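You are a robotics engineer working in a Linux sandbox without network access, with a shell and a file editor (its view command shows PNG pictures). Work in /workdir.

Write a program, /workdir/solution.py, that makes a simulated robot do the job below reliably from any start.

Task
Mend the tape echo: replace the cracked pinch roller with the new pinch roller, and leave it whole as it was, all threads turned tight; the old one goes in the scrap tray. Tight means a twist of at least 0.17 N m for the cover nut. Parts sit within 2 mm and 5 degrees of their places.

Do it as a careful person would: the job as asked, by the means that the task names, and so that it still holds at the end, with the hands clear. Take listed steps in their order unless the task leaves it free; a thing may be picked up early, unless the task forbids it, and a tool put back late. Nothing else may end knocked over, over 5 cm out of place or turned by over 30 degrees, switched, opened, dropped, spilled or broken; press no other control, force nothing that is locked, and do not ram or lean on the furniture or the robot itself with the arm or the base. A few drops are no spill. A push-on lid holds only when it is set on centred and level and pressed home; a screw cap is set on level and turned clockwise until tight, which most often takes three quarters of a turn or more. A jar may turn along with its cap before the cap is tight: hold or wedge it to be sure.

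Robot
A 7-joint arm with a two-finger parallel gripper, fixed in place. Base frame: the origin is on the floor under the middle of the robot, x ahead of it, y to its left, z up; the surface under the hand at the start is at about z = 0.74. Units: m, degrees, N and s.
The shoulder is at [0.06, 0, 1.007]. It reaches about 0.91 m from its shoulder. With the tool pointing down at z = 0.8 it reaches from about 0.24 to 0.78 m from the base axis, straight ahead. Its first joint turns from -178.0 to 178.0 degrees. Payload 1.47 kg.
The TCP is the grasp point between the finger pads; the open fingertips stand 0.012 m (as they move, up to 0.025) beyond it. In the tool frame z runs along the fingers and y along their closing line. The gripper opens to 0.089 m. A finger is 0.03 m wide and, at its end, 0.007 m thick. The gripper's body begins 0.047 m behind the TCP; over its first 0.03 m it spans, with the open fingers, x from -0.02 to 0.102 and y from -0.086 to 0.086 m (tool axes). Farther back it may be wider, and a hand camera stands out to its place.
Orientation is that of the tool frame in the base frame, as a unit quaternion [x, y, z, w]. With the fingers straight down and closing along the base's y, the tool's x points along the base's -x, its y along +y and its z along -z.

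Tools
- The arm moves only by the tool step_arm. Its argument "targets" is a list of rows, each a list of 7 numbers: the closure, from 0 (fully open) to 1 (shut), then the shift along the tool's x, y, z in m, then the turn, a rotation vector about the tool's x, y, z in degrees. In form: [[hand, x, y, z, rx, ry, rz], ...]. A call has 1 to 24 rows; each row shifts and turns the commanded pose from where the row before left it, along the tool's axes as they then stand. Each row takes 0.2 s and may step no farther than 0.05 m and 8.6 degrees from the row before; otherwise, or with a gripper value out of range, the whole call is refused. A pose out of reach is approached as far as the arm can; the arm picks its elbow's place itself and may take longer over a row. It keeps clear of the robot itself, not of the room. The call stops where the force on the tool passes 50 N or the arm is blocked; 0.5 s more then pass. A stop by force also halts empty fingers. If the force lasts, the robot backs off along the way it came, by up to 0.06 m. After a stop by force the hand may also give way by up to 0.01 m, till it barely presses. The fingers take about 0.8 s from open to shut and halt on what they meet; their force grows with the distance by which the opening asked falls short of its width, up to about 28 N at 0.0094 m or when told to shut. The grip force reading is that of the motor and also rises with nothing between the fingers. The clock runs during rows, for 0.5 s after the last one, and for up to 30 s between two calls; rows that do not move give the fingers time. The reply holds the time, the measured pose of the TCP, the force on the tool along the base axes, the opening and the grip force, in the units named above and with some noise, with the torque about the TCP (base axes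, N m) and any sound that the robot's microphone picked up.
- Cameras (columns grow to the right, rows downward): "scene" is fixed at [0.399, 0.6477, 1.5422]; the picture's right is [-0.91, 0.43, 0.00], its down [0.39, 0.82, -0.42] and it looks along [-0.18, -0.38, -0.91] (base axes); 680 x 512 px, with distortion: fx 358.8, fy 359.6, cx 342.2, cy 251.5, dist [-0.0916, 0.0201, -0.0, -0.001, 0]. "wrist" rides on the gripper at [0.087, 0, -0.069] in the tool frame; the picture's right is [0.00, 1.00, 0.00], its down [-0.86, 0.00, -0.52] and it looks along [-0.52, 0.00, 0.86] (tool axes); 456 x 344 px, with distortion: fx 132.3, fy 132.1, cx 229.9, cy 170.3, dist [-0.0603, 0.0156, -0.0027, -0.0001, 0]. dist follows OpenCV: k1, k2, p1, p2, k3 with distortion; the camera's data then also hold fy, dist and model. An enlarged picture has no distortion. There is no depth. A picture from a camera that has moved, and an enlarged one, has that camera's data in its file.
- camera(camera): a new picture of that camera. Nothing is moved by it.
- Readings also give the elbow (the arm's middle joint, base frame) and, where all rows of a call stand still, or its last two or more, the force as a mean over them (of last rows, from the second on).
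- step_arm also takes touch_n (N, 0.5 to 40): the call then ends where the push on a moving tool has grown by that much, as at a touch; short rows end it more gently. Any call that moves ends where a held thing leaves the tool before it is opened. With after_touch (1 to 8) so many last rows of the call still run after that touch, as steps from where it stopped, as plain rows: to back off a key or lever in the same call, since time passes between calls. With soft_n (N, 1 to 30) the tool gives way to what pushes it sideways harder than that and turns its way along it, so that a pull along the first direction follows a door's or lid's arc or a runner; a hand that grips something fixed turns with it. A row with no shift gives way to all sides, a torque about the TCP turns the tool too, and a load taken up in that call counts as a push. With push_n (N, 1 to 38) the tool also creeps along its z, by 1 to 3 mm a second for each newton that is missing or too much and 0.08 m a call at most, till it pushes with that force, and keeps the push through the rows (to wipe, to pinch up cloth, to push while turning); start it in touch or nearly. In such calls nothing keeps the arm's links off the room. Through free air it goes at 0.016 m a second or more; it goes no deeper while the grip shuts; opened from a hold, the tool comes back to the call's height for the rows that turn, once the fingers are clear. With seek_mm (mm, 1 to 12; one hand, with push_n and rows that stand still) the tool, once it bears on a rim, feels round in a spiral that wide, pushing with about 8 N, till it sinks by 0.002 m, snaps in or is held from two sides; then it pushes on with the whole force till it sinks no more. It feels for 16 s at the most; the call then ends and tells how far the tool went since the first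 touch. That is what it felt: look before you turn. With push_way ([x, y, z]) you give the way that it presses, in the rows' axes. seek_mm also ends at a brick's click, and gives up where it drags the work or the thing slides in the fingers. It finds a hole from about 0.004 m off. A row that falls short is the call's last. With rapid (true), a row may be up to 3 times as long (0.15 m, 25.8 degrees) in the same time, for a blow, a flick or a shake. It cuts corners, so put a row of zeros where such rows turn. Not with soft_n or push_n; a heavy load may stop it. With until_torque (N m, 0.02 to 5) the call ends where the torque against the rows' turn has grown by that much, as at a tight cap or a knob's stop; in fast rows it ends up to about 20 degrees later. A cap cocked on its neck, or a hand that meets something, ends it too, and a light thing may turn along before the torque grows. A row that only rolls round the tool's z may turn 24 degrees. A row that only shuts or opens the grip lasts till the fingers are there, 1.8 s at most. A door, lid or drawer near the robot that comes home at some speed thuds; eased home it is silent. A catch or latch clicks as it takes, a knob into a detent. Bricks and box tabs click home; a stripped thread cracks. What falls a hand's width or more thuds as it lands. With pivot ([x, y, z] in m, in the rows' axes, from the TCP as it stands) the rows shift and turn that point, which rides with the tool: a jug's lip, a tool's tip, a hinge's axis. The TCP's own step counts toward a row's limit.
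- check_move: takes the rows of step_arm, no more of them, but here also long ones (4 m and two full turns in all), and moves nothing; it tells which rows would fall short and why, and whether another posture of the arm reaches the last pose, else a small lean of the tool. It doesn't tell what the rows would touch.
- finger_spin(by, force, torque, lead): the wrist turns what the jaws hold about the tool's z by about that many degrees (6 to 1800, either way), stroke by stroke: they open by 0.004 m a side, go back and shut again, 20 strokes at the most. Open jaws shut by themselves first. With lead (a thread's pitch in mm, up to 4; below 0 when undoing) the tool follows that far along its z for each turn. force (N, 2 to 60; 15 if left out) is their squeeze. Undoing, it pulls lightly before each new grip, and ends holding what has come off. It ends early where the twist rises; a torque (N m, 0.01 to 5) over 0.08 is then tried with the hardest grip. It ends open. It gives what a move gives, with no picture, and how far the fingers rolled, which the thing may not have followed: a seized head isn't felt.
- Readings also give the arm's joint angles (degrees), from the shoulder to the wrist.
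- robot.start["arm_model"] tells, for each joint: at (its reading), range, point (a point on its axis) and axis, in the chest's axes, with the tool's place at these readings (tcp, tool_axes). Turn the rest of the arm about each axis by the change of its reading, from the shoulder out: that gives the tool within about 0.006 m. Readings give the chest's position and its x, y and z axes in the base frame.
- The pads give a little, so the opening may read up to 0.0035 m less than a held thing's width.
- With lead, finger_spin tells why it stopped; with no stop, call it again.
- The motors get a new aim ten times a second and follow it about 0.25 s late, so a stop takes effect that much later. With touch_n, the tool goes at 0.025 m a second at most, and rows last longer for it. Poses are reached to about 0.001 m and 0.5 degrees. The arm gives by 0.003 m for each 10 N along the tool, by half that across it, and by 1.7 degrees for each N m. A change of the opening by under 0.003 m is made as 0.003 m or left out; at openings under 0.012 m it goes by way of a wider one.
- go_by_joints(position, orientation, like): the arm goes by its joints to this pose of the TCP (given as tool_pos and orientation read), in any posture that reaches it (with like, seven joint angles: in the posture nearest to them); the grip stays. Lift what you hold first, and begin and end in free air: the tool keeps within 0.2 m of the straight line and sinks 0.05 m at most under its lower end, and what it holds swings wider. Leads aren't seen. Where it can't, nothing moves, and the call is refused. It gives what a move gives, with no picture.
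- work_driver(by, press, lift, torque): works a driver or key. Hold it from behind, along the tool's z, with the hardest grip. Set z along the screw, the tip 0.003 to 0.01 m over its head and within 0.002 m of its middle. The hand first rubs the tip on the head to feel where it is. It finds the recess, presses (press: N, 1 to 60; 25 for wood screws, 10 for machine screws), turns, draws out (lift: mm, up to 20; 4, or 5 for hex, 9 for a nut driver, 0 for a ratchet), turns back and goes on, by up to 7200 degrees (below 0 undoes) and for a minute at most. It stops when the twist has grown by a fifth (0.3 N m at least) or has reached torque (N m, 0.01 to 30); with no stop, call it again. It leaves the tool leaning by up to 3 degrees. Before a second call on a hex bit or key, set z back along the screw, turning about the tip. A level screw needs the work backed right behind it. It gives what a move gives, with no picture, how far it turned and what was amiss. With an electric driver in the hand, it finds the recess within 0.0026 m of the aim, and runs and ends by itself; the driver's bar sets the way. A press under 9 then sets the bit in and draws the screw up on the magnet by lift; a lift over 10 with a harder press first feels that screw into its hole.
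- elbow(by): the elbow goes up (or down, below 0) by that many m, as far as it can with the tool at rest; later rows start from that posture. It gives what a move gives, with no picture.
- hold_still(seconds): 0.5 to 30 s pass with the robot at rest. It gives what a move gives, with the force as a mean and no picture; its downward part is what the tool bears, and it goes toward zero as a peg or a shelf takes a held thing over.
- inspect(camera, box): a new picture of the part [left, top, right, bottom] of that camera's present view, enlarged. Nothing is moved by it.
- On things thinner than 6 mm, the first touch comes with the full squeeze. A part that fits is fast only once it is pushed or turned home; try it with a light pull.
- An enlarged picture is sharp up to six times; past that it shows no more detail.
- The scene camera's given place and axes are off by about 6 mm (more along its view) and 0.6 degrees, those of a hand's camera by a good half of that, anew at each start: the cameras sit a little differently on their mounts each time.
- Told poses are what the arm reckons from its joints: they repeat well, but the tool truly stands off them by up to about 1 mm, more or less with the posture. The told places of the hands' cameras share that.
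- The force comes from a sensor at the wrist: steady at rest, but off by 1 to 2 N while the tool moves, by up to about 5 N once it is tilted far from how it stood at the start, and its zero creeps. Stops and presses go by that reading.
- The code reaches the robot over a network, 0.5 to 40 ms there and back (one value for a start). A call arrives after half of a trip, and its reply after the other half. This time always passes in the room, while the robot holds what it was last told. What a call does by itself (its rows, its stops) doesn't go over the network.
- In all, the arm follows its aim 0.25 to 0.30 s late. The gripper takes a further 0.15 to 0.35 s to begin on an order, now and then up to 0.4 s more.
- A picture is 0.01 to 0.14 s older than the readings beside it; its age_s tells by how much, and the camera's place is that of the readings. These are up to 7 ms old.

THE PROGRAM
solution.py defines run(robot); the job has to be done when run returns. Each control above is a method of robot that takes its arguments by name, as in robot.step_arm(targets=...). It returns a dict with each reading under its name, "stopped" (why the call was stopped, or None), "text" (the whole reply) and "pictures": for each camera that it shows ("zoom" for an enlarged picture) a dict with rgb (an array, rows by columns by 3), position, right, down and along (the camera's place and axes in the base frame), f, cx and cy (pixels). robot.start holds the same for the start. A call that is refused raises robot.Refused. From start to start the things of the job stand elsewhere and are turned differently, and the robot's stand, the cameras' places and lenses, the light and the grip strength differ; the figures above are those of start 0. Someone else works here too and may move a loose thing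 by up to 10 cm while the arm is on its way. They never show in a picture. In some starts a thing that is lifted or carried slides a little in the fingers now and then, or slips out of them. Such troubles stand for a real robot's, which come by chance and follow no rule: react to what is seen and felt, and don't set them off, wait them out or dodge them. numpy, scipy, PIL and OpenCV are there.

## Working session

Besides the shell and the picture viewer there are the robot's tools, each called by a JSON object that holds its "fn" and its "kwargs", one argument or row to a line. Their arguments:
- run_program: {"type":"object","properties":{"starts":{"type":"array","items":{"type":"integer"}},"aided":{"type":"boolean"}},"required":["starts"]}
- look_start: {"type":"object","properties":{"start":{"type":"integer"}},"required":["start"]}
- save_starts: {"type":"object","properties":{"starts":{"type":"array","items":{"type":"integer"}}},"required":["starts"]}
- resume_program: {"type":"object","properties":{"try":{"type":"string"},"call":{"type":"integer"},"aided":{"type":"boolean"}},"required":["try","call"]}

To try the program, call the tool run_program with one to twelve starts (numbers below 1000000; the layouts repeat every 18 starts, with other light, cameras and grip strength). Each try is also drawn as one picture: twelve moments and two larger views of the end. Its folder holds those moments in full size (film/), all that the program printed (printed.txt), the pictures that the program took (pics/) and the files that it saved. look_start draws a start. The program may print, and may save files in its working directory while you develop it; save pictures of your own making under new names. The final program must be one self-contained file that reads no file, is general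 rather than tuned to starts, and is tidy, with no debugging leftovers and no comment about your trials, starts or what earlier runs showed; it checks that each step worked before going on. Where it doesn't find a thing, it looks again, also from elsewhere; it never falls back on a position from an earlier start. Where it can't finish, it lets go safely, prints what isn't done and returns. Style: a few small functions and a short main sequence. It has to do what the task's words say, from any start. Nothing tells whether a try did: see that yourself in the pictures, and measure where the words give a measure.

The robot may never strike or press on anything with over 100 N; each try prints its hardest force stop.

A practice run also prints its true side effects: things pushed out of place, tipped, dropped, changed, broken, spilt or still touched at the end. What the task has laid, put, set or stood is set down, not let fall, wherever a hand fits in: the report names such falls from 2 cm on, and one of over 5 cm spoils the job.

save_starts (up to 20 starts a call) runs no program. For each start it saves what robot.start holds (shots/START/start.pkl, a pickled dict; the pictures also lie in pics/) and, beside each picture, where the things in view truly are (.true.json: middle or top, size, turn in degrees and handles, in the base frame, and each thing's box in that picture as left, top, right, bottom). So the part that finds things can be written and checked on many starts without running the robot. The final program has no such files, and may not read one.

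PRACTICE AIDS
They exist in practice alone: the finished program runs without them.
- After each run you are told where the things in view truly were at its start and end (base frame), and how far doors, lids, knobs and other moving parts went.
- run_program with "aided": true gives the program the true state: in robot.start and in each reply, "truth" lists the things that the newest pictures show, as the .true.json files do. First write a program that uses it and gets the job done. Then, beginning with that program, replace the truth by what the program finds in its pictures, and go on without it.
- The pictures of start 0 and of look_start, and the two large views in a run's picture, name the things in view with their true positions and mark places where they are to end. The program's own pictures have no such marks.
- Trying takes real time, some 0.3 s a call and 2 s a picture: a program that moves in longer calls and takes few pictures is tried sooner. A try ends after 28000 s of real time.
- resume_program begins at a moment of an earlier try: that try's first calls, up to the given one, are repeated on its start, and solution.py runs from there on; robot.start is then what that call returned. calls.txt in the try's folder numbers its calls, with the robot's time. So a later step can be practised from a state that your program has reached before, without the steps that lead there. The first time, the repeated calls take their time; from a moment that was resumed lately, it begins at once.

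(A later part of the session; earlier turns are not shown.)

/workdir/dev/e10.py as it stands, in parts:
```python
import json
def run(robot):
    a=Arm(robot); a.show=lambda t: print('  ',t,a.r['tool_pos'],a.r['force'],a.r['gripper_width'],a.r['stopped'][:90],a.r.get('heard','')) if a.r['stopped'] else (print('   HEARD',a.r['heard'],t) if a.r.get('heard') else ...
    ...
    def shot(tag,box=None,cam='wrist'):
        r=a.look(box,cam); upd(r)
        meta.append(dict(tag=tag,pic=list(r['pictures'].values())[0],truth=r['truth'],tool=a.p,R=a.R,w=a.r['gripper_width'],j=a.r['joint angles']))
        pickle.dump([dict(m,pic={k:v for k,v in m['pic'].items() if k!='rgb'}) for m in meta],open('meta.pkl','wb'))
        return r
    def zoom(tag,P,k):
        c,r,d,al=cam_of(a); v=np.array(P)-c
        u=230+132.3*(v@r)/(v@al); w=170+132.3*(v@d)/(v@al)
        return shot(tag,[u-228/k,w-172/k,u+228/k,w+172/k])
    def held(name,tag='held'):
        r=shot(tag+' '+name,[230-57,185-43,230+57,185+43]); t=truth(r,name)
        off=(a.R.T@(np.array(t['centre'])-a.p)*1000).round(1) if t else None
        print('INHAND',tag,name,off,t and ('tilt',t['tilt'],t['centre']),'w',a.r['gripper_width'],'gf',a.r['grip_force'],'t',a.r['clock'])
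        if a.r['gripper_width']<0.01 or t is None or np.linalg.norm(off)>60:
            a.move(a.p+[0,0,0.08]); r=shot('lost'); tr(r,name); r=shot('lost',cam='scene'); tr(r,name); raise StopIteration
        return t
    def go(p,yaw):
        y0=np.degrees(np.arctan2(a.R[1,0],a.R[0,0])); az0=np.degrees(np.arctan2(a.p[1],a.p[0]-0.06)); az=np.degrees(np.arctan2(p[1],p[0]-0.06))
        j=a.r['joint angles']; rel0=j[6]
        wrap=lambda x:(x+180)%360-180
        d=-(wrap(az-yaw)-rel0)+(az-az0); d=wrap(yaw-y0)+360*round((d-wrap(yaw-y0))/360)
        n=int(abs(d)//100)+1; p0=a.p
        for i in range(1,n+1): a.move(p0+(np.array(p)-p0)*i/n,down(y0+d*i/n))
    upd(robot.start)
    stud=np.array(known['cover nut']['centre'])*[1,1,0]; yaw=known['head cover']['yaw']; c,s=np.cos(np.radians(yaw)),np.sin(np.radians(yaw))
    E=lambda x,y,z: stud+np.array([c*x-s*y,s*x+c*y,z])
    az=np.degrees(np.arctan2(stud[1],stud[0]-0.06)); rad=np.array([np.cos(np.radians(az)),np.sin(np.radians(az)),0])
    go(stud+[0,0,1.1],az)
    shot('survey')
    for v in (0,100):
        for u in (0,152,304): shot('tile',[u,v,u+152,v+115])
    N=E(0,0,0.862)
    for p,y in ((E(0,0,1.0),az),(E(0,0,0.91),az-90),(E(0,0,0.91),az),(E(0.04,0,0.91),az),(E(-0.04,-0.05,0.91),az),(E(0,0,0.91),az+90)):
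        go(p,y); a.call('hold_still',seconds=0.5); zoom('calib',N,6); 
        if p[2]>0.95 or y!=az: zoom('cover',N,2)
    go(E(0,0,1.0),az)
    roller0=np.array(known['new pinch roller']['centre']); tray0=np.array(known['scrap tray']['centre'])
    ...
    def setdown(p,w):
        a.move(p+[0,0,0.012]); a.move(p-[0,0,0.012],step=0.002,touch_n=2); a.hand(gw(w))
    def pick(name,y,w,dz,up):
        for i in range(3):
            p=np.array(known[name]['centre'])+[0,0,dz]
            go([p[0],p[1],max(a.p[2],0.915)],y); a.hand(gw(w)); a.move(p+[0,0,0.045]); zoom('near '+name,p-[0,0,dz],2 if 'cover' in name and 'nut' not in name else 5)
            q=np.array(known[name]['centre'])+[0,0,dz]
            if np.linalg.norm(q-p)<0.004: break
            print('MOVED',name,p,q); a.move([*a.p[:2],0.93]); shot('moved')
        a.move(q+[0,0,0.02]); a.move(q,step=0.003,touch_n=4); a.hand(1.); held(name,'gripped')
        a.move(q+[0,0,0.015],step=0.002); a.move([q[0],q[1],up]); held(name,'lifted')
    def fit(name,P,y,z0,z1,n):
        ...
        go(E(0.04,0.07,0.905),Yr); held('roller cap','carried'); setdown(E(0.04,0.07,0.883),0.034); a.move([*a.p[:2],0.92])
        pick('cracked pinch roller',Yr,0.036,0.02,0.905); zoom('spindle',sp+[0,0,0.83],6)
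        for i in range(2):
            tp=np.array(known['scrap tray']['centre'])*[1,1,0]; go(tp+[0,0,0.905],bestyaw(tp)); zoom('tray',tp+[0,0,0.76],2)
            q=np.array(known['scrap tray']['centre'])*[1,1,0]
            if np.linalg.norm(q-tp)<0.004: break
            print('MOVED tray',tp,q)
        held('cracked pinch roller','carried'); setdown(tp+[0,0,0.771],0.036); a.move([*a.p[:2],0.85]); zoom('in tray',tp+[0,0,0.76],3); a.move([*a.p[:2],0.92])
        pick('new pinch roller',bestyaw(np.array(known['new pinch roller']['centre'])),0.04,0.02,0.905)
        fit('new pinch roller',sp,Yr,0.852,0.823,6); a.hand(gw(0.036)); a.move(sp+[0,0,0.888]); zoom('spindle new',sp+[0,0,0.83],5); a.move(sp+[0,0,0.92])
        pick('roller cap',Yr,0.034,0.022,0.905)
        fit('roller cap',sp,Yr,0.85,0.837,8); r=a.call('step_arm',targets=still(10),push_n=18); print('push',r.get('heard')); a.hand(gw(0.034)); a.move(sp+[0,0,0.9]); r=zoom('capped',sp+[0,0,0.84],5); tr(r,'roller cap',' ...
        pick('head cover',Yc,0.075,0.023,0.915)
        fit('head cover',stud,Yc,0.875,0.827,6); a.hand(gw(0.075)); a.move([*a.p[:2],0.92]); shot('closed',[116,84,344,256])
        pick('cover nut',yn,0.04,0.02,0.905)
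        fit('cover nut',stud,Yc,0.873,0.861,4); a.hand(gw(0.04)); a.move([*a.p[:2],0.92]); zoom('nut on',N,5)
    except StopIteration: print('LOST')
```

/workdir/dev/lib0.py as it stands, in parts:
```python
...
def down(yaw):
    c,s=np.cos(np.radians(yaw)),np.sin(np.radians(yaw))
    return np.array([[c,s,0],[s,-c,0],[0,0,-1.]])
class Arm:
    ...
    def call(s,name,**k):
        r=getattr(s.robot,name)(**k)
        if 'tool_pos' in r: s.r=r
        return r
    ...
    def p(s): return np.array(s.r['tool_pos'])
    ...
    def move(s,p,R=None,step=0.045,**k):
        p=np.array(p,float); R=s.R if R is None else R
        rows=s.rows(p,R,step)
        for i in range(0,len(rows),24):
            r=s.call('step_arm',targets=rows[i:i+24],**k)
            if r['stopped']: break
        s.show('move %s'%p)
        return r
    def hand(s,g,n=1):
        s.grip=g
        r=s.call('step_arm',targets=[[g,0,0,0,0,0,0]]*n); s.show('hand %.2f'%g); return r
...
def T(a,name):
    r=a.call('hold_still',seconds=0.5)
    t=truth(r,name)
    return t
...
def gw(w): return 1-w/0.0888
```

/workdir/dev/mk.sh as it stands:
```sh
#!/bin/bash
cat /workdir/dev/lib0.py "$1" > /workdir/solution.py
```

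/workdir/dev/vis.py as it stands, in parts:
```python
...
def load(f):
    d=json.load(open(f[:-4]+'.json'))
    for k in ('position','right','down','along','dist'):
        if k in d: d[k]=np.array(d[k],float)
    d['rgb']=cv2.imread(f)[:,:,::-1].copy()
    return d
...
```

{"fn": "run_program", "kwargs": {
  "starts": [1,3,5],
  "aided": true
}}

```text
start 1: the program ran to its end; ended at 406 s after 200 calls; force stops 0; side effects: none; picture: runs/012_start1/film.png
truly, at the start (base frame, m): tape echo middle [0.458, -0.072, 0.8], turned -106.0 degrees; new pinch roller middle [0.475, 0.119, 0.747], turned -58.0 degrees; head cover middle [0.424, -0.062, 0.827], turned -106.0 degrees; cover nut middle [0.424, -0.062, 0.855], turned -106.0 degrees; scrap tray top [0.39, 0.155, 0.744], turned 99.0 degrees; tape echo mix knob middle [0.349, -0.129, 0.778], turned to 135.0 degrees (shut 0.0, open 270.0); badge tin middle [0.37, -0.315, 0.749], turned -78.0 degrees; tape echo repeat knob middle [0.36, -0.088, 0.778], turned to 135.0 degrees (shut 0.0, open 270.0); blue card box left front ear middle [0.382, -0.401, 0.741], turned to -0.0 degrees (shut 90.0, open 0.0); memory stick pack middle [0.47, -0.315, 0.748], turned -6.0 degrees; tape echo time knob middle [0.372, -0.048, 0.778], turned to 135.0 degrees (shut 0.0, open 270.0); blue card box left side middle [0.483, -0.401, 0.741], turned to 0.0 degrees (shut 90.0, open 0.0); blue card box inner wall middle [0.333, -0.52, 0.741], turned to 0.0 degrees (shut 90.0, open 0.0); blue card box wall top middle [0.358, -0.52, 0.741], turned to -0.0 degrees (shut 90.0, open 0.0); blue card box front wall middle [0.384, -0.52, 0.741], turned to -0.0 degrees (shut 90.0, open 0.0); cased cassette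 middle [0.6, -0.329, 0.775], turned 0.0 degrees
truly, at the end (base frame, m): tape echo middle [0.458, -0.072, 0.8], turned -106.0 degrees; head cover middle [0.423, -0.062, 0.827], turned -106.0 degrees; cover nut middle [0.423, -0.063, 0.861], turned -38.0 degrees; cracked pinch roller middle [0.389, 0.155, 0.751], turned -49.0 degrees; scrap tray top [0.39, 0.155, 0.744], turned 98.0 degrees; tape echo time knob middle [0.372, -0.048, 0.778], turned to 135.0 degrees (shut 0.0, open 270.0); tape echo repeat knob middle [0.36, -0.088, 0.778], turned to 135.0 degrees (shut 0.0, open 270.0); tape echo mix knob middle [0.349, -0.129, 0.778], turned to 135.0 degrees (shut 0.0, open 270.0); scrap tray middle [0.39, 0.155, 0.753], turned 98.0 degrees; memory stick pack middle [0.47, -0.315, 0.748], turned -6.0 degrees; badge tin middle [0.37, -0.315, 0.749], turned -78.0 degrees; cased cassette middle [0.6, -0.329, 0.775], turned 0.0 degrees; blue card box left front ear middle [0.382, -0.401, 0.741], turned to -0.0 degrees (shut 90.0, open 0.0); blue card box left side middle [0.483, -0.401, 0.741], turned to 0.0 degrees (shut 90.0, open 0.0); tape echo leaflet middle [0.765, 0.123, 0.873], turned -102.0 degrees
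truly, parts that move: tape echo mix knob turns from 0 (shut) to 270 (open) degrees: 135 at the start, 135 to 135 on the way, 135 at the end; tape echo repeat knob turns from 0 (shut) to 270 (open) degrees: 135 at the start, 135 to 135 on the way, 135 at the end; blue card box left front ear turns from 90 (shut) to 0 (open) degrees: -0 at the start, -0 to -0 on the way, -0 at the end; tape echo time knob turns from 0 (shut) to 270 (open) degrees: 135 at the start, 135 to 135 on the way, 135 at the end; blue card box left side turns from 90 (shut) to 0 (open) degrees: 0 at the start, 0 to 0 on the way, 0 at the end; blue card box inner wall turns from 90 (shut) to 0 (open) degrees: 0 at the start, 0 to 0 on the way, 0 at the end; blue card box wall top turns from 90 (shut) to 0 (open) degrees: -0 at the start, -0 to -0 on the way, -0 at the end; blue card box front wall turns from 90 (shut) to 0 (open) degrees: -0 at the start, -0 to -0 on the way, -0 at the end
 0, [0.481, -0.119, 0.884]) w 0.0188 gf 27.7 t 316.7
INHAND carried roller cap [-0.6  0.  22.1] ('tilt', 0, [0.404, -0.108, 0.883]) w 0.0188 gf 27.5 t 317.8
INHAND above roller cap [-0.2 -0.6 22. ] ('tilt', 0, [0.406, -0.107, 0.85]) w 0.0188 gf 27.5 t 319.4
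   move [ 0.4051 -0.1084  0.8561] [0.4051, -0.1085, 0.8634] [0.1, 0.1, 0.2] 0.0188 stopped in row 7: the force on the tool changed by as much as was asked; the commanded pos 
   seek stopped in row 4: it sank and bears again, or is held from two sides; the commanded pose is now the measured one None 329.3
INHAND fitted roller cap [-0.4 -0.5 21.2] ('tilt', 1, [0.404, -0.109, 0.837]) w 0.0188 gf 28.2 t 329.3
push snap
    T {'name': 'new pinch roller', 'centre': [0.404, -0.109, 0.823], 'size': [0.023, 0.023, 0.014], 'yaw': -61.0, 'tilt': 0, 'foot_top_z': [0.816, 0.83]}
    T {'name': 'roller cap', 'centre': [0.404, -0.109, 0.836], 'size': [0.019, 0.019, 0.011], 'yaw': -94.0, 'tilt': 0, 'foot_top_z': [0.831, 0.842]}
INHAND gripped head cover [-0.2  0.1 23. ] ('tilt', 0, [0.49, -0.082, 0.835]) w 0.056 gf 27.6 t 345.4
INHAND lifted head cover [-0.1 -0.1 23.2] ('tilt', 0, [0.489, -0.082, 0.891]) w 0.056 gf 27.5 t 348.4
INHAND carried head cover [-0.4 -0.3 22.9] ('tilt', 1, [0.424, -0.062, 0.891]) w 0.056 gf 27.5 t 349.5
INHAND above head cover [-0.9 -0.3 23.1] ('tilt', 1, [0.424, -0.062, 0.875]) w 0.056 gf 28.1 t 351.1
   move [ 0.4244 -0.0616  0.8469] [0.4242, -0.0624, 0.854] [0.5, 0.1, -0.4] 0.056 stopped in row 24: the force on the tool changed by as much as was asked; the commanded po 
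   seek None None 373.8
INHAND fitted head cover [-1.2 -0.8 26.9] ('tilt', 0, [0.423, -0.062, 0.827]) w 0.056 gf 27.6 t 373.8
INHAND gripped cover nut [ 0.8 -0.7 20.1] ('tilt', 1, [0.551, 0.131, 0.747]) w 0.022 gf 27.9 t 385.2
INHAND lifted cover nut [ 0.7 -0.7 20.2] ('tilt', 1, [0.55, 0.13, 0.884]) w 0.022 gf 28.1 t 388.7
INHAND carried cover nut [ 1.1 -1.  20.2] ('tilt', 1, [0.424, -0.061, 0.884]) w 0.022 gf 27.7 t 390.7
INHAND above cover nut [ 1.5 -0.1 20.2] ('tilt', 1, [0.425, -0.062, 0.872]) w 0.022 gf 27.5 t 392.4
   move [ 0.4246 -0.0633  0.8782] [0.4242, -0.0634, 0.8873] [-0.2, -0.1, -0.5] 0.022 stopped in row 6: the force on the tool changed by as much as was asked; the commanded pos 
   seek stopped in row 4: it sank and bears again, or is held from two sides; the commanded pose is now the measured one None 404.3
INHAND fitted cover nut [ 0.5 -0.8 20.2] ('tilt', 0, [0.423, -0.063, 0.861]) w 0.022 gf 27.9 t 404.3

start 3: the program ran to its end; ended at 368 s after 197 calls; force stops 0; side effects: none; picture: runs/012_start3/film.png
truly, at the start (base frame, m): tape echo middle [0.575, 0.094, 0.8], turned -44.0 degrees; new pinch roller middle [0.465, 0.337, 0.747], turned 75.0 degrees; head cover middle [0.551, 0.069, 0.827], turned -44.0 degrees; cover nut middle [0.551, 0.069, 0.855], turned -44.0 degrees; scrap tray top [0.651, 0.334, 0.744], turned 14.0 degrees; tape echo repeat knob middle [0.544, 0.0, 0.778], turned to 135.0 degrees (shut 0.0, open 270.0); tape echo mix knob middle [0.574, -0.029, 0.778], turned to 135.0 degrees (shut 0.0, open 270.0); badge tin middle [0.47, -0.165, 0.749], turned -78.0 degrees; tape echo time knob middle [0.513, 0.03, 0.778], turned to 135.0 degrees (shut 0.0, open 270.0); memory stick pack middle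 [0.57, -0.165, 0.748], turned -6.0 degrees; blue card box left front ear middle [0.482, -0.251, 0.741], turned to -0.0 degrees (shut 90.0, open 0.0); blue card box left side middle [0.583, -0.251, 0.741], turned to 0.0 degrees (shut 90.0, open 0.0); cased cassette middle [0.7, -0.178, 0.775], turned 0.0 degrees
truly, at the end (base frame, m): tape echo middle [0.575, 0.094, 0.8], turned -44.0 degrees; head cover middle [0.551, 0.069, 0.827], turned -44.0 degrees; cover nut middle [0.551, 0.069, 0.861], turned 67.0 degrees; cracked pinch roller middle [0.65, 0.334, 0.751], turned -45.0 degrees; scrap tray top [0.651, 0.334, 0.744], turned 14.0 degrees; tape echo time knob middle [0.513, 0.03, 0.778], turned to 135.0 degrees (shut 0.0, open 270.0); tape echo repeat knob middle [0.544, 0.0, 0.778], turned to 135.0 degrees (shut 0.0, open 270.0); tape echo mix knob middle [0.574, -0.029, 0.778], turned to 135.0 degrees (shut 0.0, open 270.0); memory stick pack middle [0.57, -0.165, 0.748], turned -6.0 degrees; badge tin middle [0.47, -0.165, 0.749], turned -78.0 degrees; cased cassette middle [0.7, -0.178, 0.775], turned 0.0 degrees; scrap tray middle [0.651, 0.334, 0.753], turned 14.0 degrees; tape echo leaflet middle [0.847, 0.224, 0.873], turned -93.0 degrees; blue card box left side middle [0.583, -0.251, 0.741], turned to 0.0 degrees (shut 90.0, open 0.0); blue card box left front ear middle [0.482, -0.251, 0.741], turned to -0.0 degrees (shut 90.0, open 0.0); blue card box left back ear middle [0.682, -0.251, 0.741], turned to 0.0 degrees (shut 90.0, open 0.0)
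truly, parts that move: tape echo repeat knob turns from 0 (shut) to 270 (open) degrees: 135 at the start, 135 to 135 on the way, 135 at the end; tape echo mix knob turns from 0 (shut) to 270 (open) degrees: 135 at the start, 135 to 135 on the way, 135 at the end; tape echo time knob turns from 0 (shut) to 270 (open) degrees: 135 at the start, 135 to 135 on the way, 135 at the end; blue card box left front ear turns from 90 (shut) to 0 (open) degrees: -0 at the start, -0 to -0 on the way, -0 at the end; blue card box left side turns from 90 (shut) to 0 (open) degrees: 0 at the start, 0 to 0 on the way, 0 at the end; blue card box left back ear turns from 90 (shut) to 0 (open) degrees: 0 at the start, 0 to 0 on the way, 0 at the end; blue card box left lid wing turns from 90 (shut) to 0 (open) degrees: 0 at the start, 0 to 0 on the way, 0 at the end
he commanded pose is now the measured one None 301.3
INHAND fitted new pinch roller [ 0.9 -0.3 19.4] ('tilt', 1, [0.582, 0.03, 0.823]) w 0.0227 gf 28.2 t 301.3
INHAND gripped roller cap [-0.2  0.2 21.3] ('tilt', 0, [0.627, 0.091, 0.862]) w 0.0189 gf 27.7 t 310.6
INHAND lifted roller cap [ 0.2  0.2 22. ] ('tilt', 0, [0.627, 0.09, 0.883]) w 0.0189 gf 28.4 t 313.6
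INHAND carried roller cap [ 0.2 -0.4 21.4] ('tilt', 0, [0.582, 0.031, 0.883]) w 0.0189 gf 27.7 t 314.5
INHAND above roller cap [ 0.1 -0.4 22.2] ('tilt', 0, [0.583, 0.03, 0.849]) w 0.0189 gf 27.8 t 316.1
   move [0.5829 0.0296 0.8554] [0.5828, 0.0293, 0.8591] [-0.1, -0.1, 0.5] 0.0189 stopped in row 8: the force on the tool changed by as much as was asked; the commanded pos 
INHAND fitted roller cap [ 0.6 -0.3 22.1] ('tilt', 0, [0.583, 0.03, 0.837]) w 0.0189 gf 28.3 t 318.2
push snap
    T {'name': 'new pinch roller', 'centre': [0.582, 0.03, 0.823], 'size': [0.023, 0.023, 0.014], 'yaw': 82.0, 'tilt': 0, 'foot_top_z': [0.816, 0.83]}
    T {'name': 'roller cap', 'centre': [0.583, 0.03, 0.836], 'size': [0.019, 0.019, 0.011], 'yaw': -45.0, 'tilt': 0, 'foot_top_z': [0.831, 0.842]}
INHAND gripped head cover [-0.2  0.8 22.6] ('tilt', 0, [0.6, 0.119, 0.835]) w 0.056 gf 28.0 t 334.1
INHAND lifted head cover [ 0.3  0.5 23. ] ('tilt', 0, [0.599, 0.119, 0.892]) w 0.056 gf 27.4 t 337.1
INHAND carried head cover [-0.2  0.6 22.5] ('tilt', 0, [0.552, 0.07, 0.892]) w 0.056 gf 27.6 t 338.1
INHAND above head cover [-0.   0.4 22.9] ('tilt', 0, [0.551, 0.069, 0.875]) w 0.056 gf 27.7 t 339.6
   move [0.5503 0.0687 0.8465] [0.551, 0.0687, 0.8497] [-0.3, 0.1, 0.5] 0.056 stopped in row 2: the force on the tool changed by as much as was asked; the commanded pos 
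INHAND fitted head cover [ 0.2  0.2 22.7] ('tilt', 0, [0.551, 0.069, 0.827]) w 0.056 gf 27.5 t 346.0
INHAND gripped cover nut [ 0.4  0.1 20.2] ('tilt', 0, [0.465, 0.257, 0.747]) w 0.0224 gf 27.5 t 356.8
INHAND lifted cover nut [ 0.8 -0.1 19.9] ('tilt', 0, [0.464, 0.256, 0.885]) w 0.0224 gf 28.3 t 360.1
INHAND carried cover nut [ 0.3  0.6 20.2] ('tilt', 1, [0.551, 0.069, 0.884]) w 0.0224 gf 27.2 t 361.7
INHAND above cover nut [ 0.4 -0.1 19.6] ('tilt', 1, [0.551, 0.069, 0.874]) w 0.0224 gf 28.2 t 363.2
   move [0.5508 0.0682 0.8782] [0.5507, 0.0679, 0.8811] [-0.4, 0.0, 0.4] 0.0224 stopped in row 8: the force on the tool changed by as much as was asked; the commanded pos 
INHAND fitted cover nut [ 0.4  1.  20.1] ('tilt', 0, [0.551, 0.069, 0.861]) w 0.0224 gf 27.9 t 365.4

start 5: the program ran to its end; ended at 406 s after 200 calls; force stops 0; side effects: none; picture: runs/012_start5/film.png
truly, at the start (base frame, m): tape echo middle [0.492, 0.457, 0.8], turned -39.0 degrees; new pinch roller middle [0.189, 0.599, 0.747], turned -23.0 degrees; head cover middle [0.47, 0.43, 0.827], turned -39.0 degrees; cover nut middle [0.47, 0.43, 0.855], turned -39.0 degrees; scrap tray top [0.349, 0.655, 0.744], turned -1.0 degrees; badge tin middle [0.52, 0.216, 0.749], turned -33.0 degrees; tape echo mix knob middle [0.501, 0.335, 0.778], turned to 135.0 degrees (shut 0.0, open 270.0); blue card box left front ear middle [0.589, 0.163, 0.741], turned to -0.0 degrees (shut 90.0, open 0.0); tape echo repeat knob middle [0.469, 0.361, 0.778], turned to 135.0 degrees (shut 0.0, open 270.0); tape echo time knob middle [0.436, 0.387, 0.778], turned to 135.0 degrees (shut 0.0, open 270.0); blue card box inner wall middle [0.638, 0.044, 0.741], turned to 0.0 degrees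 (shut 90.0, open 0.0); memory stick pack middle [0.59, 0.286, 0.748], turned 39.0 degrees
truly, at the end (base frame, m): tape echo middle [0.49, 0.456, 0.8], turned -40.0 degrees; head cover middle [0.467, 0.43, 0.827], turned -40.0 degrees; cover nut middle [0.467, 0.429, 0.861], turned 29.0 degrees; cracked pinch roller middle [0.348, 0.654, 0.751], turned -26.0 degrees; scrap tray top [0.349, 0.655, 0.744], turned -1.0 degrees; tape echo time knob middle [0.433, 0.387, 0.778], turned to 135.0 degrees (shut 0.0, open 270.0); tape echo repeat knob middle [0.465, 0.361, 0.778], turned to 135.0 degrees (shut 0.0, open 270.0); tape echo mix knob middle [0.497, 0.334, 0.778], turned to 135.0 degrees (shut 0.0, open 270.0); memory stick pack middle [0.59, 0.286, 0.748], turned 39.0 degrees; cased cassette middle [0.692, 0.369, 0.775], turned 45.0 degrees; badge tin middle [0.52, 0.216, 0.749], turned -33.0 degrees; scrap tray middle [0.349, 0.655, 0.753], turned -1.0 degrees; blue card box left side middle [0.661, 0.235, 0.741], turned to 0.0 degrees (shut 90.0, open 0.0); tape echo leaflet middle [0.575, 0.738, 0.873], turned -50.0 degrees; blue card box left back ear middle [0.73, 0.305, 0.741], turned to 0.0 degrees (shut 90.0, open 0.0); blue card box left front ear middle [0.589, 0.163, 0.741], turned to -0.0 degrees (shut 90.0, open 0.0)
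truly, parts that move: tape echo mix knob turns from 0 (shut) to 270 (open) degrees: 135 at the start, 135 to 135 on the way, 135 at the end; blue card box left front ear turns from 90 (shut) to 0 (open) degrees: -0 at the start, -0 to -0 on the way, -0 at the end; tape echo repeat knob turns from 0 (shut) to 270 (open) degrees: 135 at the start, 135 to 135 on the way, 135 at the end; tape echo time knob turns from 0 (shut) to 270 (open) degrees: 135 at the start, 135 to 135 on the way, 135 at the end; blue card box inner wall turns from 90 (shut) to 0 (open) degrees: 0 at the start, 0 to 0 on the way, 0 at the end; blue card box left side turns from 90 (shut) to 0 (open) degrees: 0 at the start, 0 to 0 on the way, 0 at the end; blue card box left back ear turns from 90 (shut) to 0 (open) degrees: 0 at the start, 0 to 0 on the way, 0 at the end; blue card box left lid wing turns from 90 (shut) to 0 (open) degrees: 0 at the start, 0 to 0 on the way, 0 at the end
2.5] ('tilt', 0, [0.504, 0.396, 0.883]) w 0.0189 gf 28.0 t 330.2
INHAND above roller cap [ 0.8 -1.  22.2] ('tilt', 0, [0.505, 0.393, 0.85]) w 0.0189 gf 28.0 t 333.4
   move [0.5057 0.3925 0.8565] [0.5056, 0.3921, 0.8647] [0.5, 0.1, 0.6] 0.0189 stopped in row 7: the force on the tool changed by as much as was asked; the commanded pos 
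   seek stopped in row 4: it sank and bears again, or is held from two sides; the commanded pose is now the measured one None 342.6
INHAND fitted roller cap [ 1.2 -1.1 22.1] ('tilt', 0, [0.502, 0.393, 0.837]) w 0.0189 gf 27.5 t 342.6
push None
    T {'name': 'new pinch roller', 'centre': [0.502, 0.392, 0.823], 'size': [0.023, 0.023, 0.014], 'yaw': -53.0, 'tilt': 0, 'foot_top_z': [0.816, 0.83]}
    T {'name': 'roller cap', 'centre': [0.502, 0.393, 0.837], 'size': [0.019, 0.019, 0.011], 'yaw': -39.0, 'tilt': 0, 'foot_top_z': [0.832, 0.843]}
INHAND gripped head cover [ 1.2  0.9 23.1] ('tilt', 0, [0.514, 0.484, 0.835]) w 0.0561 gf 28.0 t 359.9
INHAND lifted head cover [ 0.8  0.7 23.1] ('tilt', 0, [0.513, 0.483, 0.89]) w 0.0561 gf 27.7 t 363.6
INHAND carried head cover [ 1.3  0.2 23. ] ('tilt', 0, [0.469, 0.432, 0.892]) w 0.0561 gf 28.0 t 365.4
INHAND above head cover [ 0.9  0.8 23.6] ('tilt', 0, [0.47, 0.43, 0.874]) w 0.0561 gf 27.2 t 367.8
   move [0.4709 0.429  0.847 ] [0.4708, 0.4291, 0.8661] [0.0, -0.2, 0.1] 0.0561 stopped in row 19: the force on the tool changed by as much as was asked; the commanded po 
   seek stopped in row 4: it sank and bears again, or is held from two sides; the commanded pose is now the measured one None 377.9
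INHAND fitted head cover [ 1.   0.5 23.1] ('tilt', 0, [0.467, 0.429, 0.827]) w 0.0561 gf 27.8 t 377.9
INHAND gripped cover nut [ 0.5 -0.5 19.9] ('tilt', 0, [0.308, 0.543, 0.747]) w 0.0221 gf 28.0 t 388.9
INHAND lifted cover nut [ 1.3 -0.4 20. ] ('tilt', 0, [0.308, 0.544, 0.885]) w 0.0221 gf 27.2 t 392.4
INHAND carried cover nut [ 0.5  0.3 19.9] ('tilt', 0, [0.47, 0.431, 0.886]) w 0.0221 gf 27.8 t 394.1
INHAND above cover nut [ 0.1  0.4 19.5] ('tilt', 0, [0.47, 0.43, 0.873]) w 0.0221 gf 28.1 t 395.7
   move [0.4702 0.4294 0.8779] [0.4701, 0.4289, 0.8877] [0.2, 0.2, -0.2] 0.0221 stopped in row 6: the force on the tool changed by as much as was asked; the commanded pos 
   seek stopped in row 4: it sank and bears again, or is held from two sides; the commanded pose is now the measured one None 402.9
INHAND fitted cover nut [ 0.3  0.4 19.9] ('tilt', 0, [0.467, 0.429, 0.861]) w 0.0221 gf 27.3 t 402.9
```

```bash
cd /workdir; grep -vE "INHAND (lifted|carried|above)" runs/012_start5/printed.txt | cut -c1-170 | head -32; grep -hE "spin|MOVED|HEARD" runs/012_start[13]/printed.txt; python3 - <<'E'
import pickle
m=pickle.load(open('runs/012_start5/meta.pkl','rb'))
last=None
for i,x in enumerate(m):
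    t=[t for t in x['truth'] if t['name']=='tape echo']
    if t and (t[0]['centre'],t[0]['yaw'])!=last: last=(t[0]['centre'],t[0]['yaw']); print(i,x['tag'],last)
E
ls runs/012_start5/pics/*.png | wc -l
```

```text
spot [0.3086 0.5422 0.    ]
spin None -1030.0 6 104.4 [0.47, 0.4282, 0.878] [18.4, 32.6, 34.3, 93.4, -19.7, 60.0, -147.9]
spin None -920.0 6 179.9 [0.4706, 0.4291, 0.8805] [11.4, 37.2, 45.1, 91.0, -28.0, 64.5, -163.2]
spin it has come off its thread and is still held -360.0 3 210.7 [0.4697, 0.4285, 0.8868] [10.9, 36.7, 45.9, 91.1, -28.5, 65.1, -162.8]
INHAND gripped cover nut [-0.1  1.  20.8] ('tilt', 1, [0.469, 0.429, 0.866]) w 0.0221 gf 27.6 t 210.7
   move [0.3086 0.5422 0.756 ] [0.3091, 0.5422, 0.768] [0.2, 0.1, 0.2] 0.0221 stopped in row 9: the force on the tool changed by as much as was asked; the commanded pos 
INHAND gripped head cover [ 0.2  0.2 22.1] ('tilt', 0, [0.469, 0.429, 0.827]) w 0.0561 gf 27.6 t 233.4
   move [0.5141 0.4844 0.846 ] [0.5144, 0.4836, 0.8572] [0.2, 0.1, 0.2] 0.0561 stopped in row 9: the force on the tool changed by as much as was asked; the commanded pos 
INHAND gripped roller cap [ 0.6 -1.  20.9] ('tilt', 0, [0.505, 0.394, 0.836]) w 0.0189 gf 28.3 t 253.9
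   HEARD pop move [0.505 0.394 0.873]
   move [0.5451 0.4592 0.871 ] [0.545, 0.4597, 0.8824] [0.2, 0.3, 0.2] 0.0189 stopped in row 9: the force on the tool changed by as much as was asked; the commanded pos 
INHAND gripped cracked pinch roller [-1.3 -1.2 19.5] ('tilt', 0, [0.502, 0.393, 0.823]) w 0.0229 gf 27.8 t 272.4
   move [0.349 0.655 0.759] [0.3499, 0.6553, 0.7704] [0.2, -0.1, 0.0] 0.0229 stopped in row 10: the force on the tool changed by as much as was asked; the commanded po 
INHAND gripped new pinch roller [-0.2 -0.6 20.5] ('tilt', 0, [0.188, 0.599, 0.747]) w 0.0225 gf 28.4 t 293.5
   move [0.5065 0.3935 0.8403] [0.5067, 0.3926, 0.8649] [0.1, 0.1, 0.5] 0.0225 stopped in row 6: the force on the tool changed by as much as was asked; the commanded pos 
   seek stopped in row 4: it sank and bears again, or is held from two sides; the commanded pose is now the measured one None 316.0
INHAND fitted new pinch roller [-0.7 -0.7 20.4] ('tilt', 2, [0.502, 0.392, 0.823]) w 0.0225 gf 27.8 t 316.0
INHAND gripped roller cap [ 0.8 -1.5 22.3] ('tilt', 0, [0.542, 0.461, 0.861]) w 0.0189 gf 27.8 t 326.3
   move [0.5057 0.3925 0.8565] [0.5056, 0.3921, 0.8647] [0.5, 0.1, 0.6] 0.0189 stopped in row 7: the force on the tool changed by as much as was asked; the commanded pos 
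   seek stopped in row 4: it sank and bears again, or is held from two sides; the commanded pose is now the measured one None 342.6
INHAND fitted roller cap [ 1.2 -1.1 22.1] ('tilt', 0, [0.502, 0.393, 0.837]) w 0.0189 gf 27.5 t 342.6
push None
    T {'name': 'new pinch roller', 'centre': [0.502, 0.392, 0.823], 'size': [0.023, 0.023, 0.014], 'yaw': -53.0, 'tilt': 0, 'foot_top_z': [0.816, 0.83]}
    T {'name': 'roller cap', 'centre': [0.502, 0.393, 0.837], 'size': [0.019, 0.019, 0.011], 'yaw': -39.0, 'tilt': 0, 'foot_top_z': [0.832, 0.843]}
INHAND gripped head cover [ 1.2  0.9 23.1] ('tilt', 0, [0.514, 0.484, 0.835]) w 0.0561 gf 28.0 t 359.9
   move [0.4709 0.429  0.847 ] [0.4708, 0.4291, 0.8661] [0.0, -0.2, 0.1] 0.0561 stopped in row 19: the force on the tool changed by as much as was asked; the commanded po
   seek stopped in row 4: it sank and bears again, or is held from two sides; the commanded pose is now the measured one None 377.9
INHAND fitted head cover [ 1.   0.5 23.1] ('tilt', 0, [0.467, 0.429, 0.827]) w 0.0561 gf 27.8 t 377.9
INHAND gripped cover nut [ 0.5 -0.5 19.9] ('tilt', 0, [0.308, 0.543, 0.747]) w 0.0221 gf 28.0 t 388.9
   move [0.4702 0.4294 0.8779] [0.4701, 0.4289, 0.8877] [0.2, 0.2, -0.2] 0.0221 stopped in row 6: the force on the tool changed by as much as was asked; the commanded pos
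   seek stopped in row 4: it sank and bears again, or is held from two sides; the commanded pose is now the measured one None 402.9
INHAND fitted cover nut [ 0.3  0.4 19.9] ('tilt', 0, [0.467, 0.429, 0.861]) w 0.0221 gf 27.3 t 402.9
spin None -1030.0 6 104.8 [0.4239, -0.0626, 0.8789] [10.7, -13.2, -20.5, 145.8, -6.0, 46.1, -154.6]
spin None -900.0 6 178.8 [0.4239, -0.0629, 0.8814] [12.4, -13.1, -22.4, 144.9, -5.7, 47.4, -154.6]
spin it has come off its thread and is still held -360.0 3 209.6 [0.4241, -0.0628, 0.8866] [12.3, -13.4, -22.0, 144.2, -6.0, 48.9, -154.3]
   HEARD pop move [ 0.404 -0.109  0.873]
spin None -1030.0 6 103.8 [0.5496, 0.0684, 0.8766] [-20.9, 12.1, 30.0, 119.7, -7.8, 49.6, -154.2]
spin None -900.0 6 178.5 [0.5502, 0.068, 0.8787] [-12.7, 11.5, 21.3, 119.0, -4.8, 50.4, -155.6]
spin it has come off its thread and is still held -360.0 3 209.1 [0.55, 0.0683, 0.8844] [-11.4, 11.1, 20.2, 118.3, -4.9, 51.8, -155.1]
   HEARD pop move [0.583 0.03  0.873]
0 survey ([0.492, 0.457, 0.8], -39.0)
28 lifted roller cap ([0.491, 0.457, 0.8], -39.0)
33 lifted cracked pinch roller ([0.49, 0.456, 0.8], -40.0)
68
```

```bash
cd /workdir; python3 - <<'E'
s=open('dev/e10.py').read()
s=s.replace("import json\n","import json,builtins\ndef print(*x,**k):\n    with open('log.txt','a') as f: builtins.print(*x,file=f)\n    if str(x[0]).startswith(('MOVED','LOST','SLID','CAP')): builtins.print(*x)\n")
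s=s.replace("        if a.r['gripper_width']<0.01 or","        if off is not None and (np.hypot(*off[:2])>2.5 or t['tilt']>3 or not 17<off[2]<25.5): print('SLID',tag,name,off,t['tilt'])\n        if a.r['gripper_width']<0.01 or")
s=s.replace("""        a.move(q+[0,0,0.015],step=0.002); a.move([q[0],q[1],up]); held(name,'lifted')""",
"""        if name=='roller cap' and q[2]<0.87:
            fs=[]
            for i in range(14):
                r=a.call('step_arm',targets=[[1,0,0,-0.001,0,0,0]],soft_n=2); fs.append(r['force'])
                if r.get('heard'): break
            print('CAP pull',fs[-3:],r.get('heard'),len(fs)); q=a.p
        a.move(q+[0,0,0.015],step=0.002); a.move([q[0],q[1],up]); held(name,'lifted')""")
s=s.replace("""r=a.call('step_arm',targets=still(10),push_n=18); print('push',r.get('heard')); a.hand(gw(0.034)); a.move(sp+[0,0,0.9]); r=zoom('capped',sp+[0,0,0.84],5)""",
"""a.hand(gw(0.034)); cp=a.p*[1,1,0]; a.move(cp+[0,0,0.88]); a.hand(0.9); a.move(cp+[0,0,0.862],step=0.002,touch_n=3); z0=a.p[2]
        for n in (8,12,16,20,25,30,36):
            r=a.call('step_arm',targets=still(8),push_n=n,soft_n=2)
            if r.get('heard'): break
        print('CAP push',n,r.get('heard'),r['force'],z0,r['tool_pos'][2]); a.move(cp+[0,0,0.9]); a.hand(gw(0.034)); r=zoom('capped',sp+[0,0,0.84],5)""")
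s=s.replace("""        pick('new pinch roller',best""","""        q=np.array(known['new pinch roller']['centre']); rr=np.hypot(q[0]-0.06,q[1])
        if rr>0.70:
            z=np.degrees(np.arctan2(q[1],q[0]-0.06)); go(q*[1,1,0]*0.85+[0,0,0.92],z); zoom('far roller',q,3)
            for lean in (0,5,10,15,20):
                R=down(z)@Rot.from_euler('y',lean,degrees=True).as_matrix(); p=q-R@[0,0,0.0235]
                r=robot.check_move(targets=[[a.grip,*(a.R.T@(p-a.p)),*np.degrees(Rot.from_matrix(a.R.T@R).as_rotvec())]]); print('check',lean,{k:v for k,v in r.items() if k!='truth'})
            R=down(z)@Rot.from_euler('y',15,degrees=True).as_matrix(); p=q-R@[0,0,0.0235]
            a.hand(gw(0.04)); a.move(p-R[:,2]*0.06,R); zoom('near new pinch roller',q,5); a.move(p,R,step=0.004,touch_n=3); a.hand(1.); held('new pinch roller','gripped')
            a.move(p-R[:,2]*0.17); held('new pinch roller','lifted'); R=down(Yr)@Rot.from_euler('y',15,degrees=True).as_matrix(); p=E(-0.04,0.07,0.863)-R@[0,0,0.0235]
            a.move(p+[0,0,0.03],R); setdown(p,0.04); a.move(p+[0,0,0.04]); shot('regrasp'); a.move(p+[0,0,0.04],down(Yr))
        pick('new pinch roller',Yr if rr>0.70 else best""")
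s=s.replace("    go(stud+[0,0,1.1],az)\n","""    a.move([*a.p[:2],1.12]); r=a.call('go_by_joints',position=list(stud+[0,0,1.1]),orientation=list(Rot.from_matrix(down(az)).as_quat()),like=[az,0,0,90,0,90,0]); print('gbj',r['text'])
""")
open('dev/e11.py','w').write(s)
E
dev/mk.sh dev/e11.py
```

```text
(no output)
```

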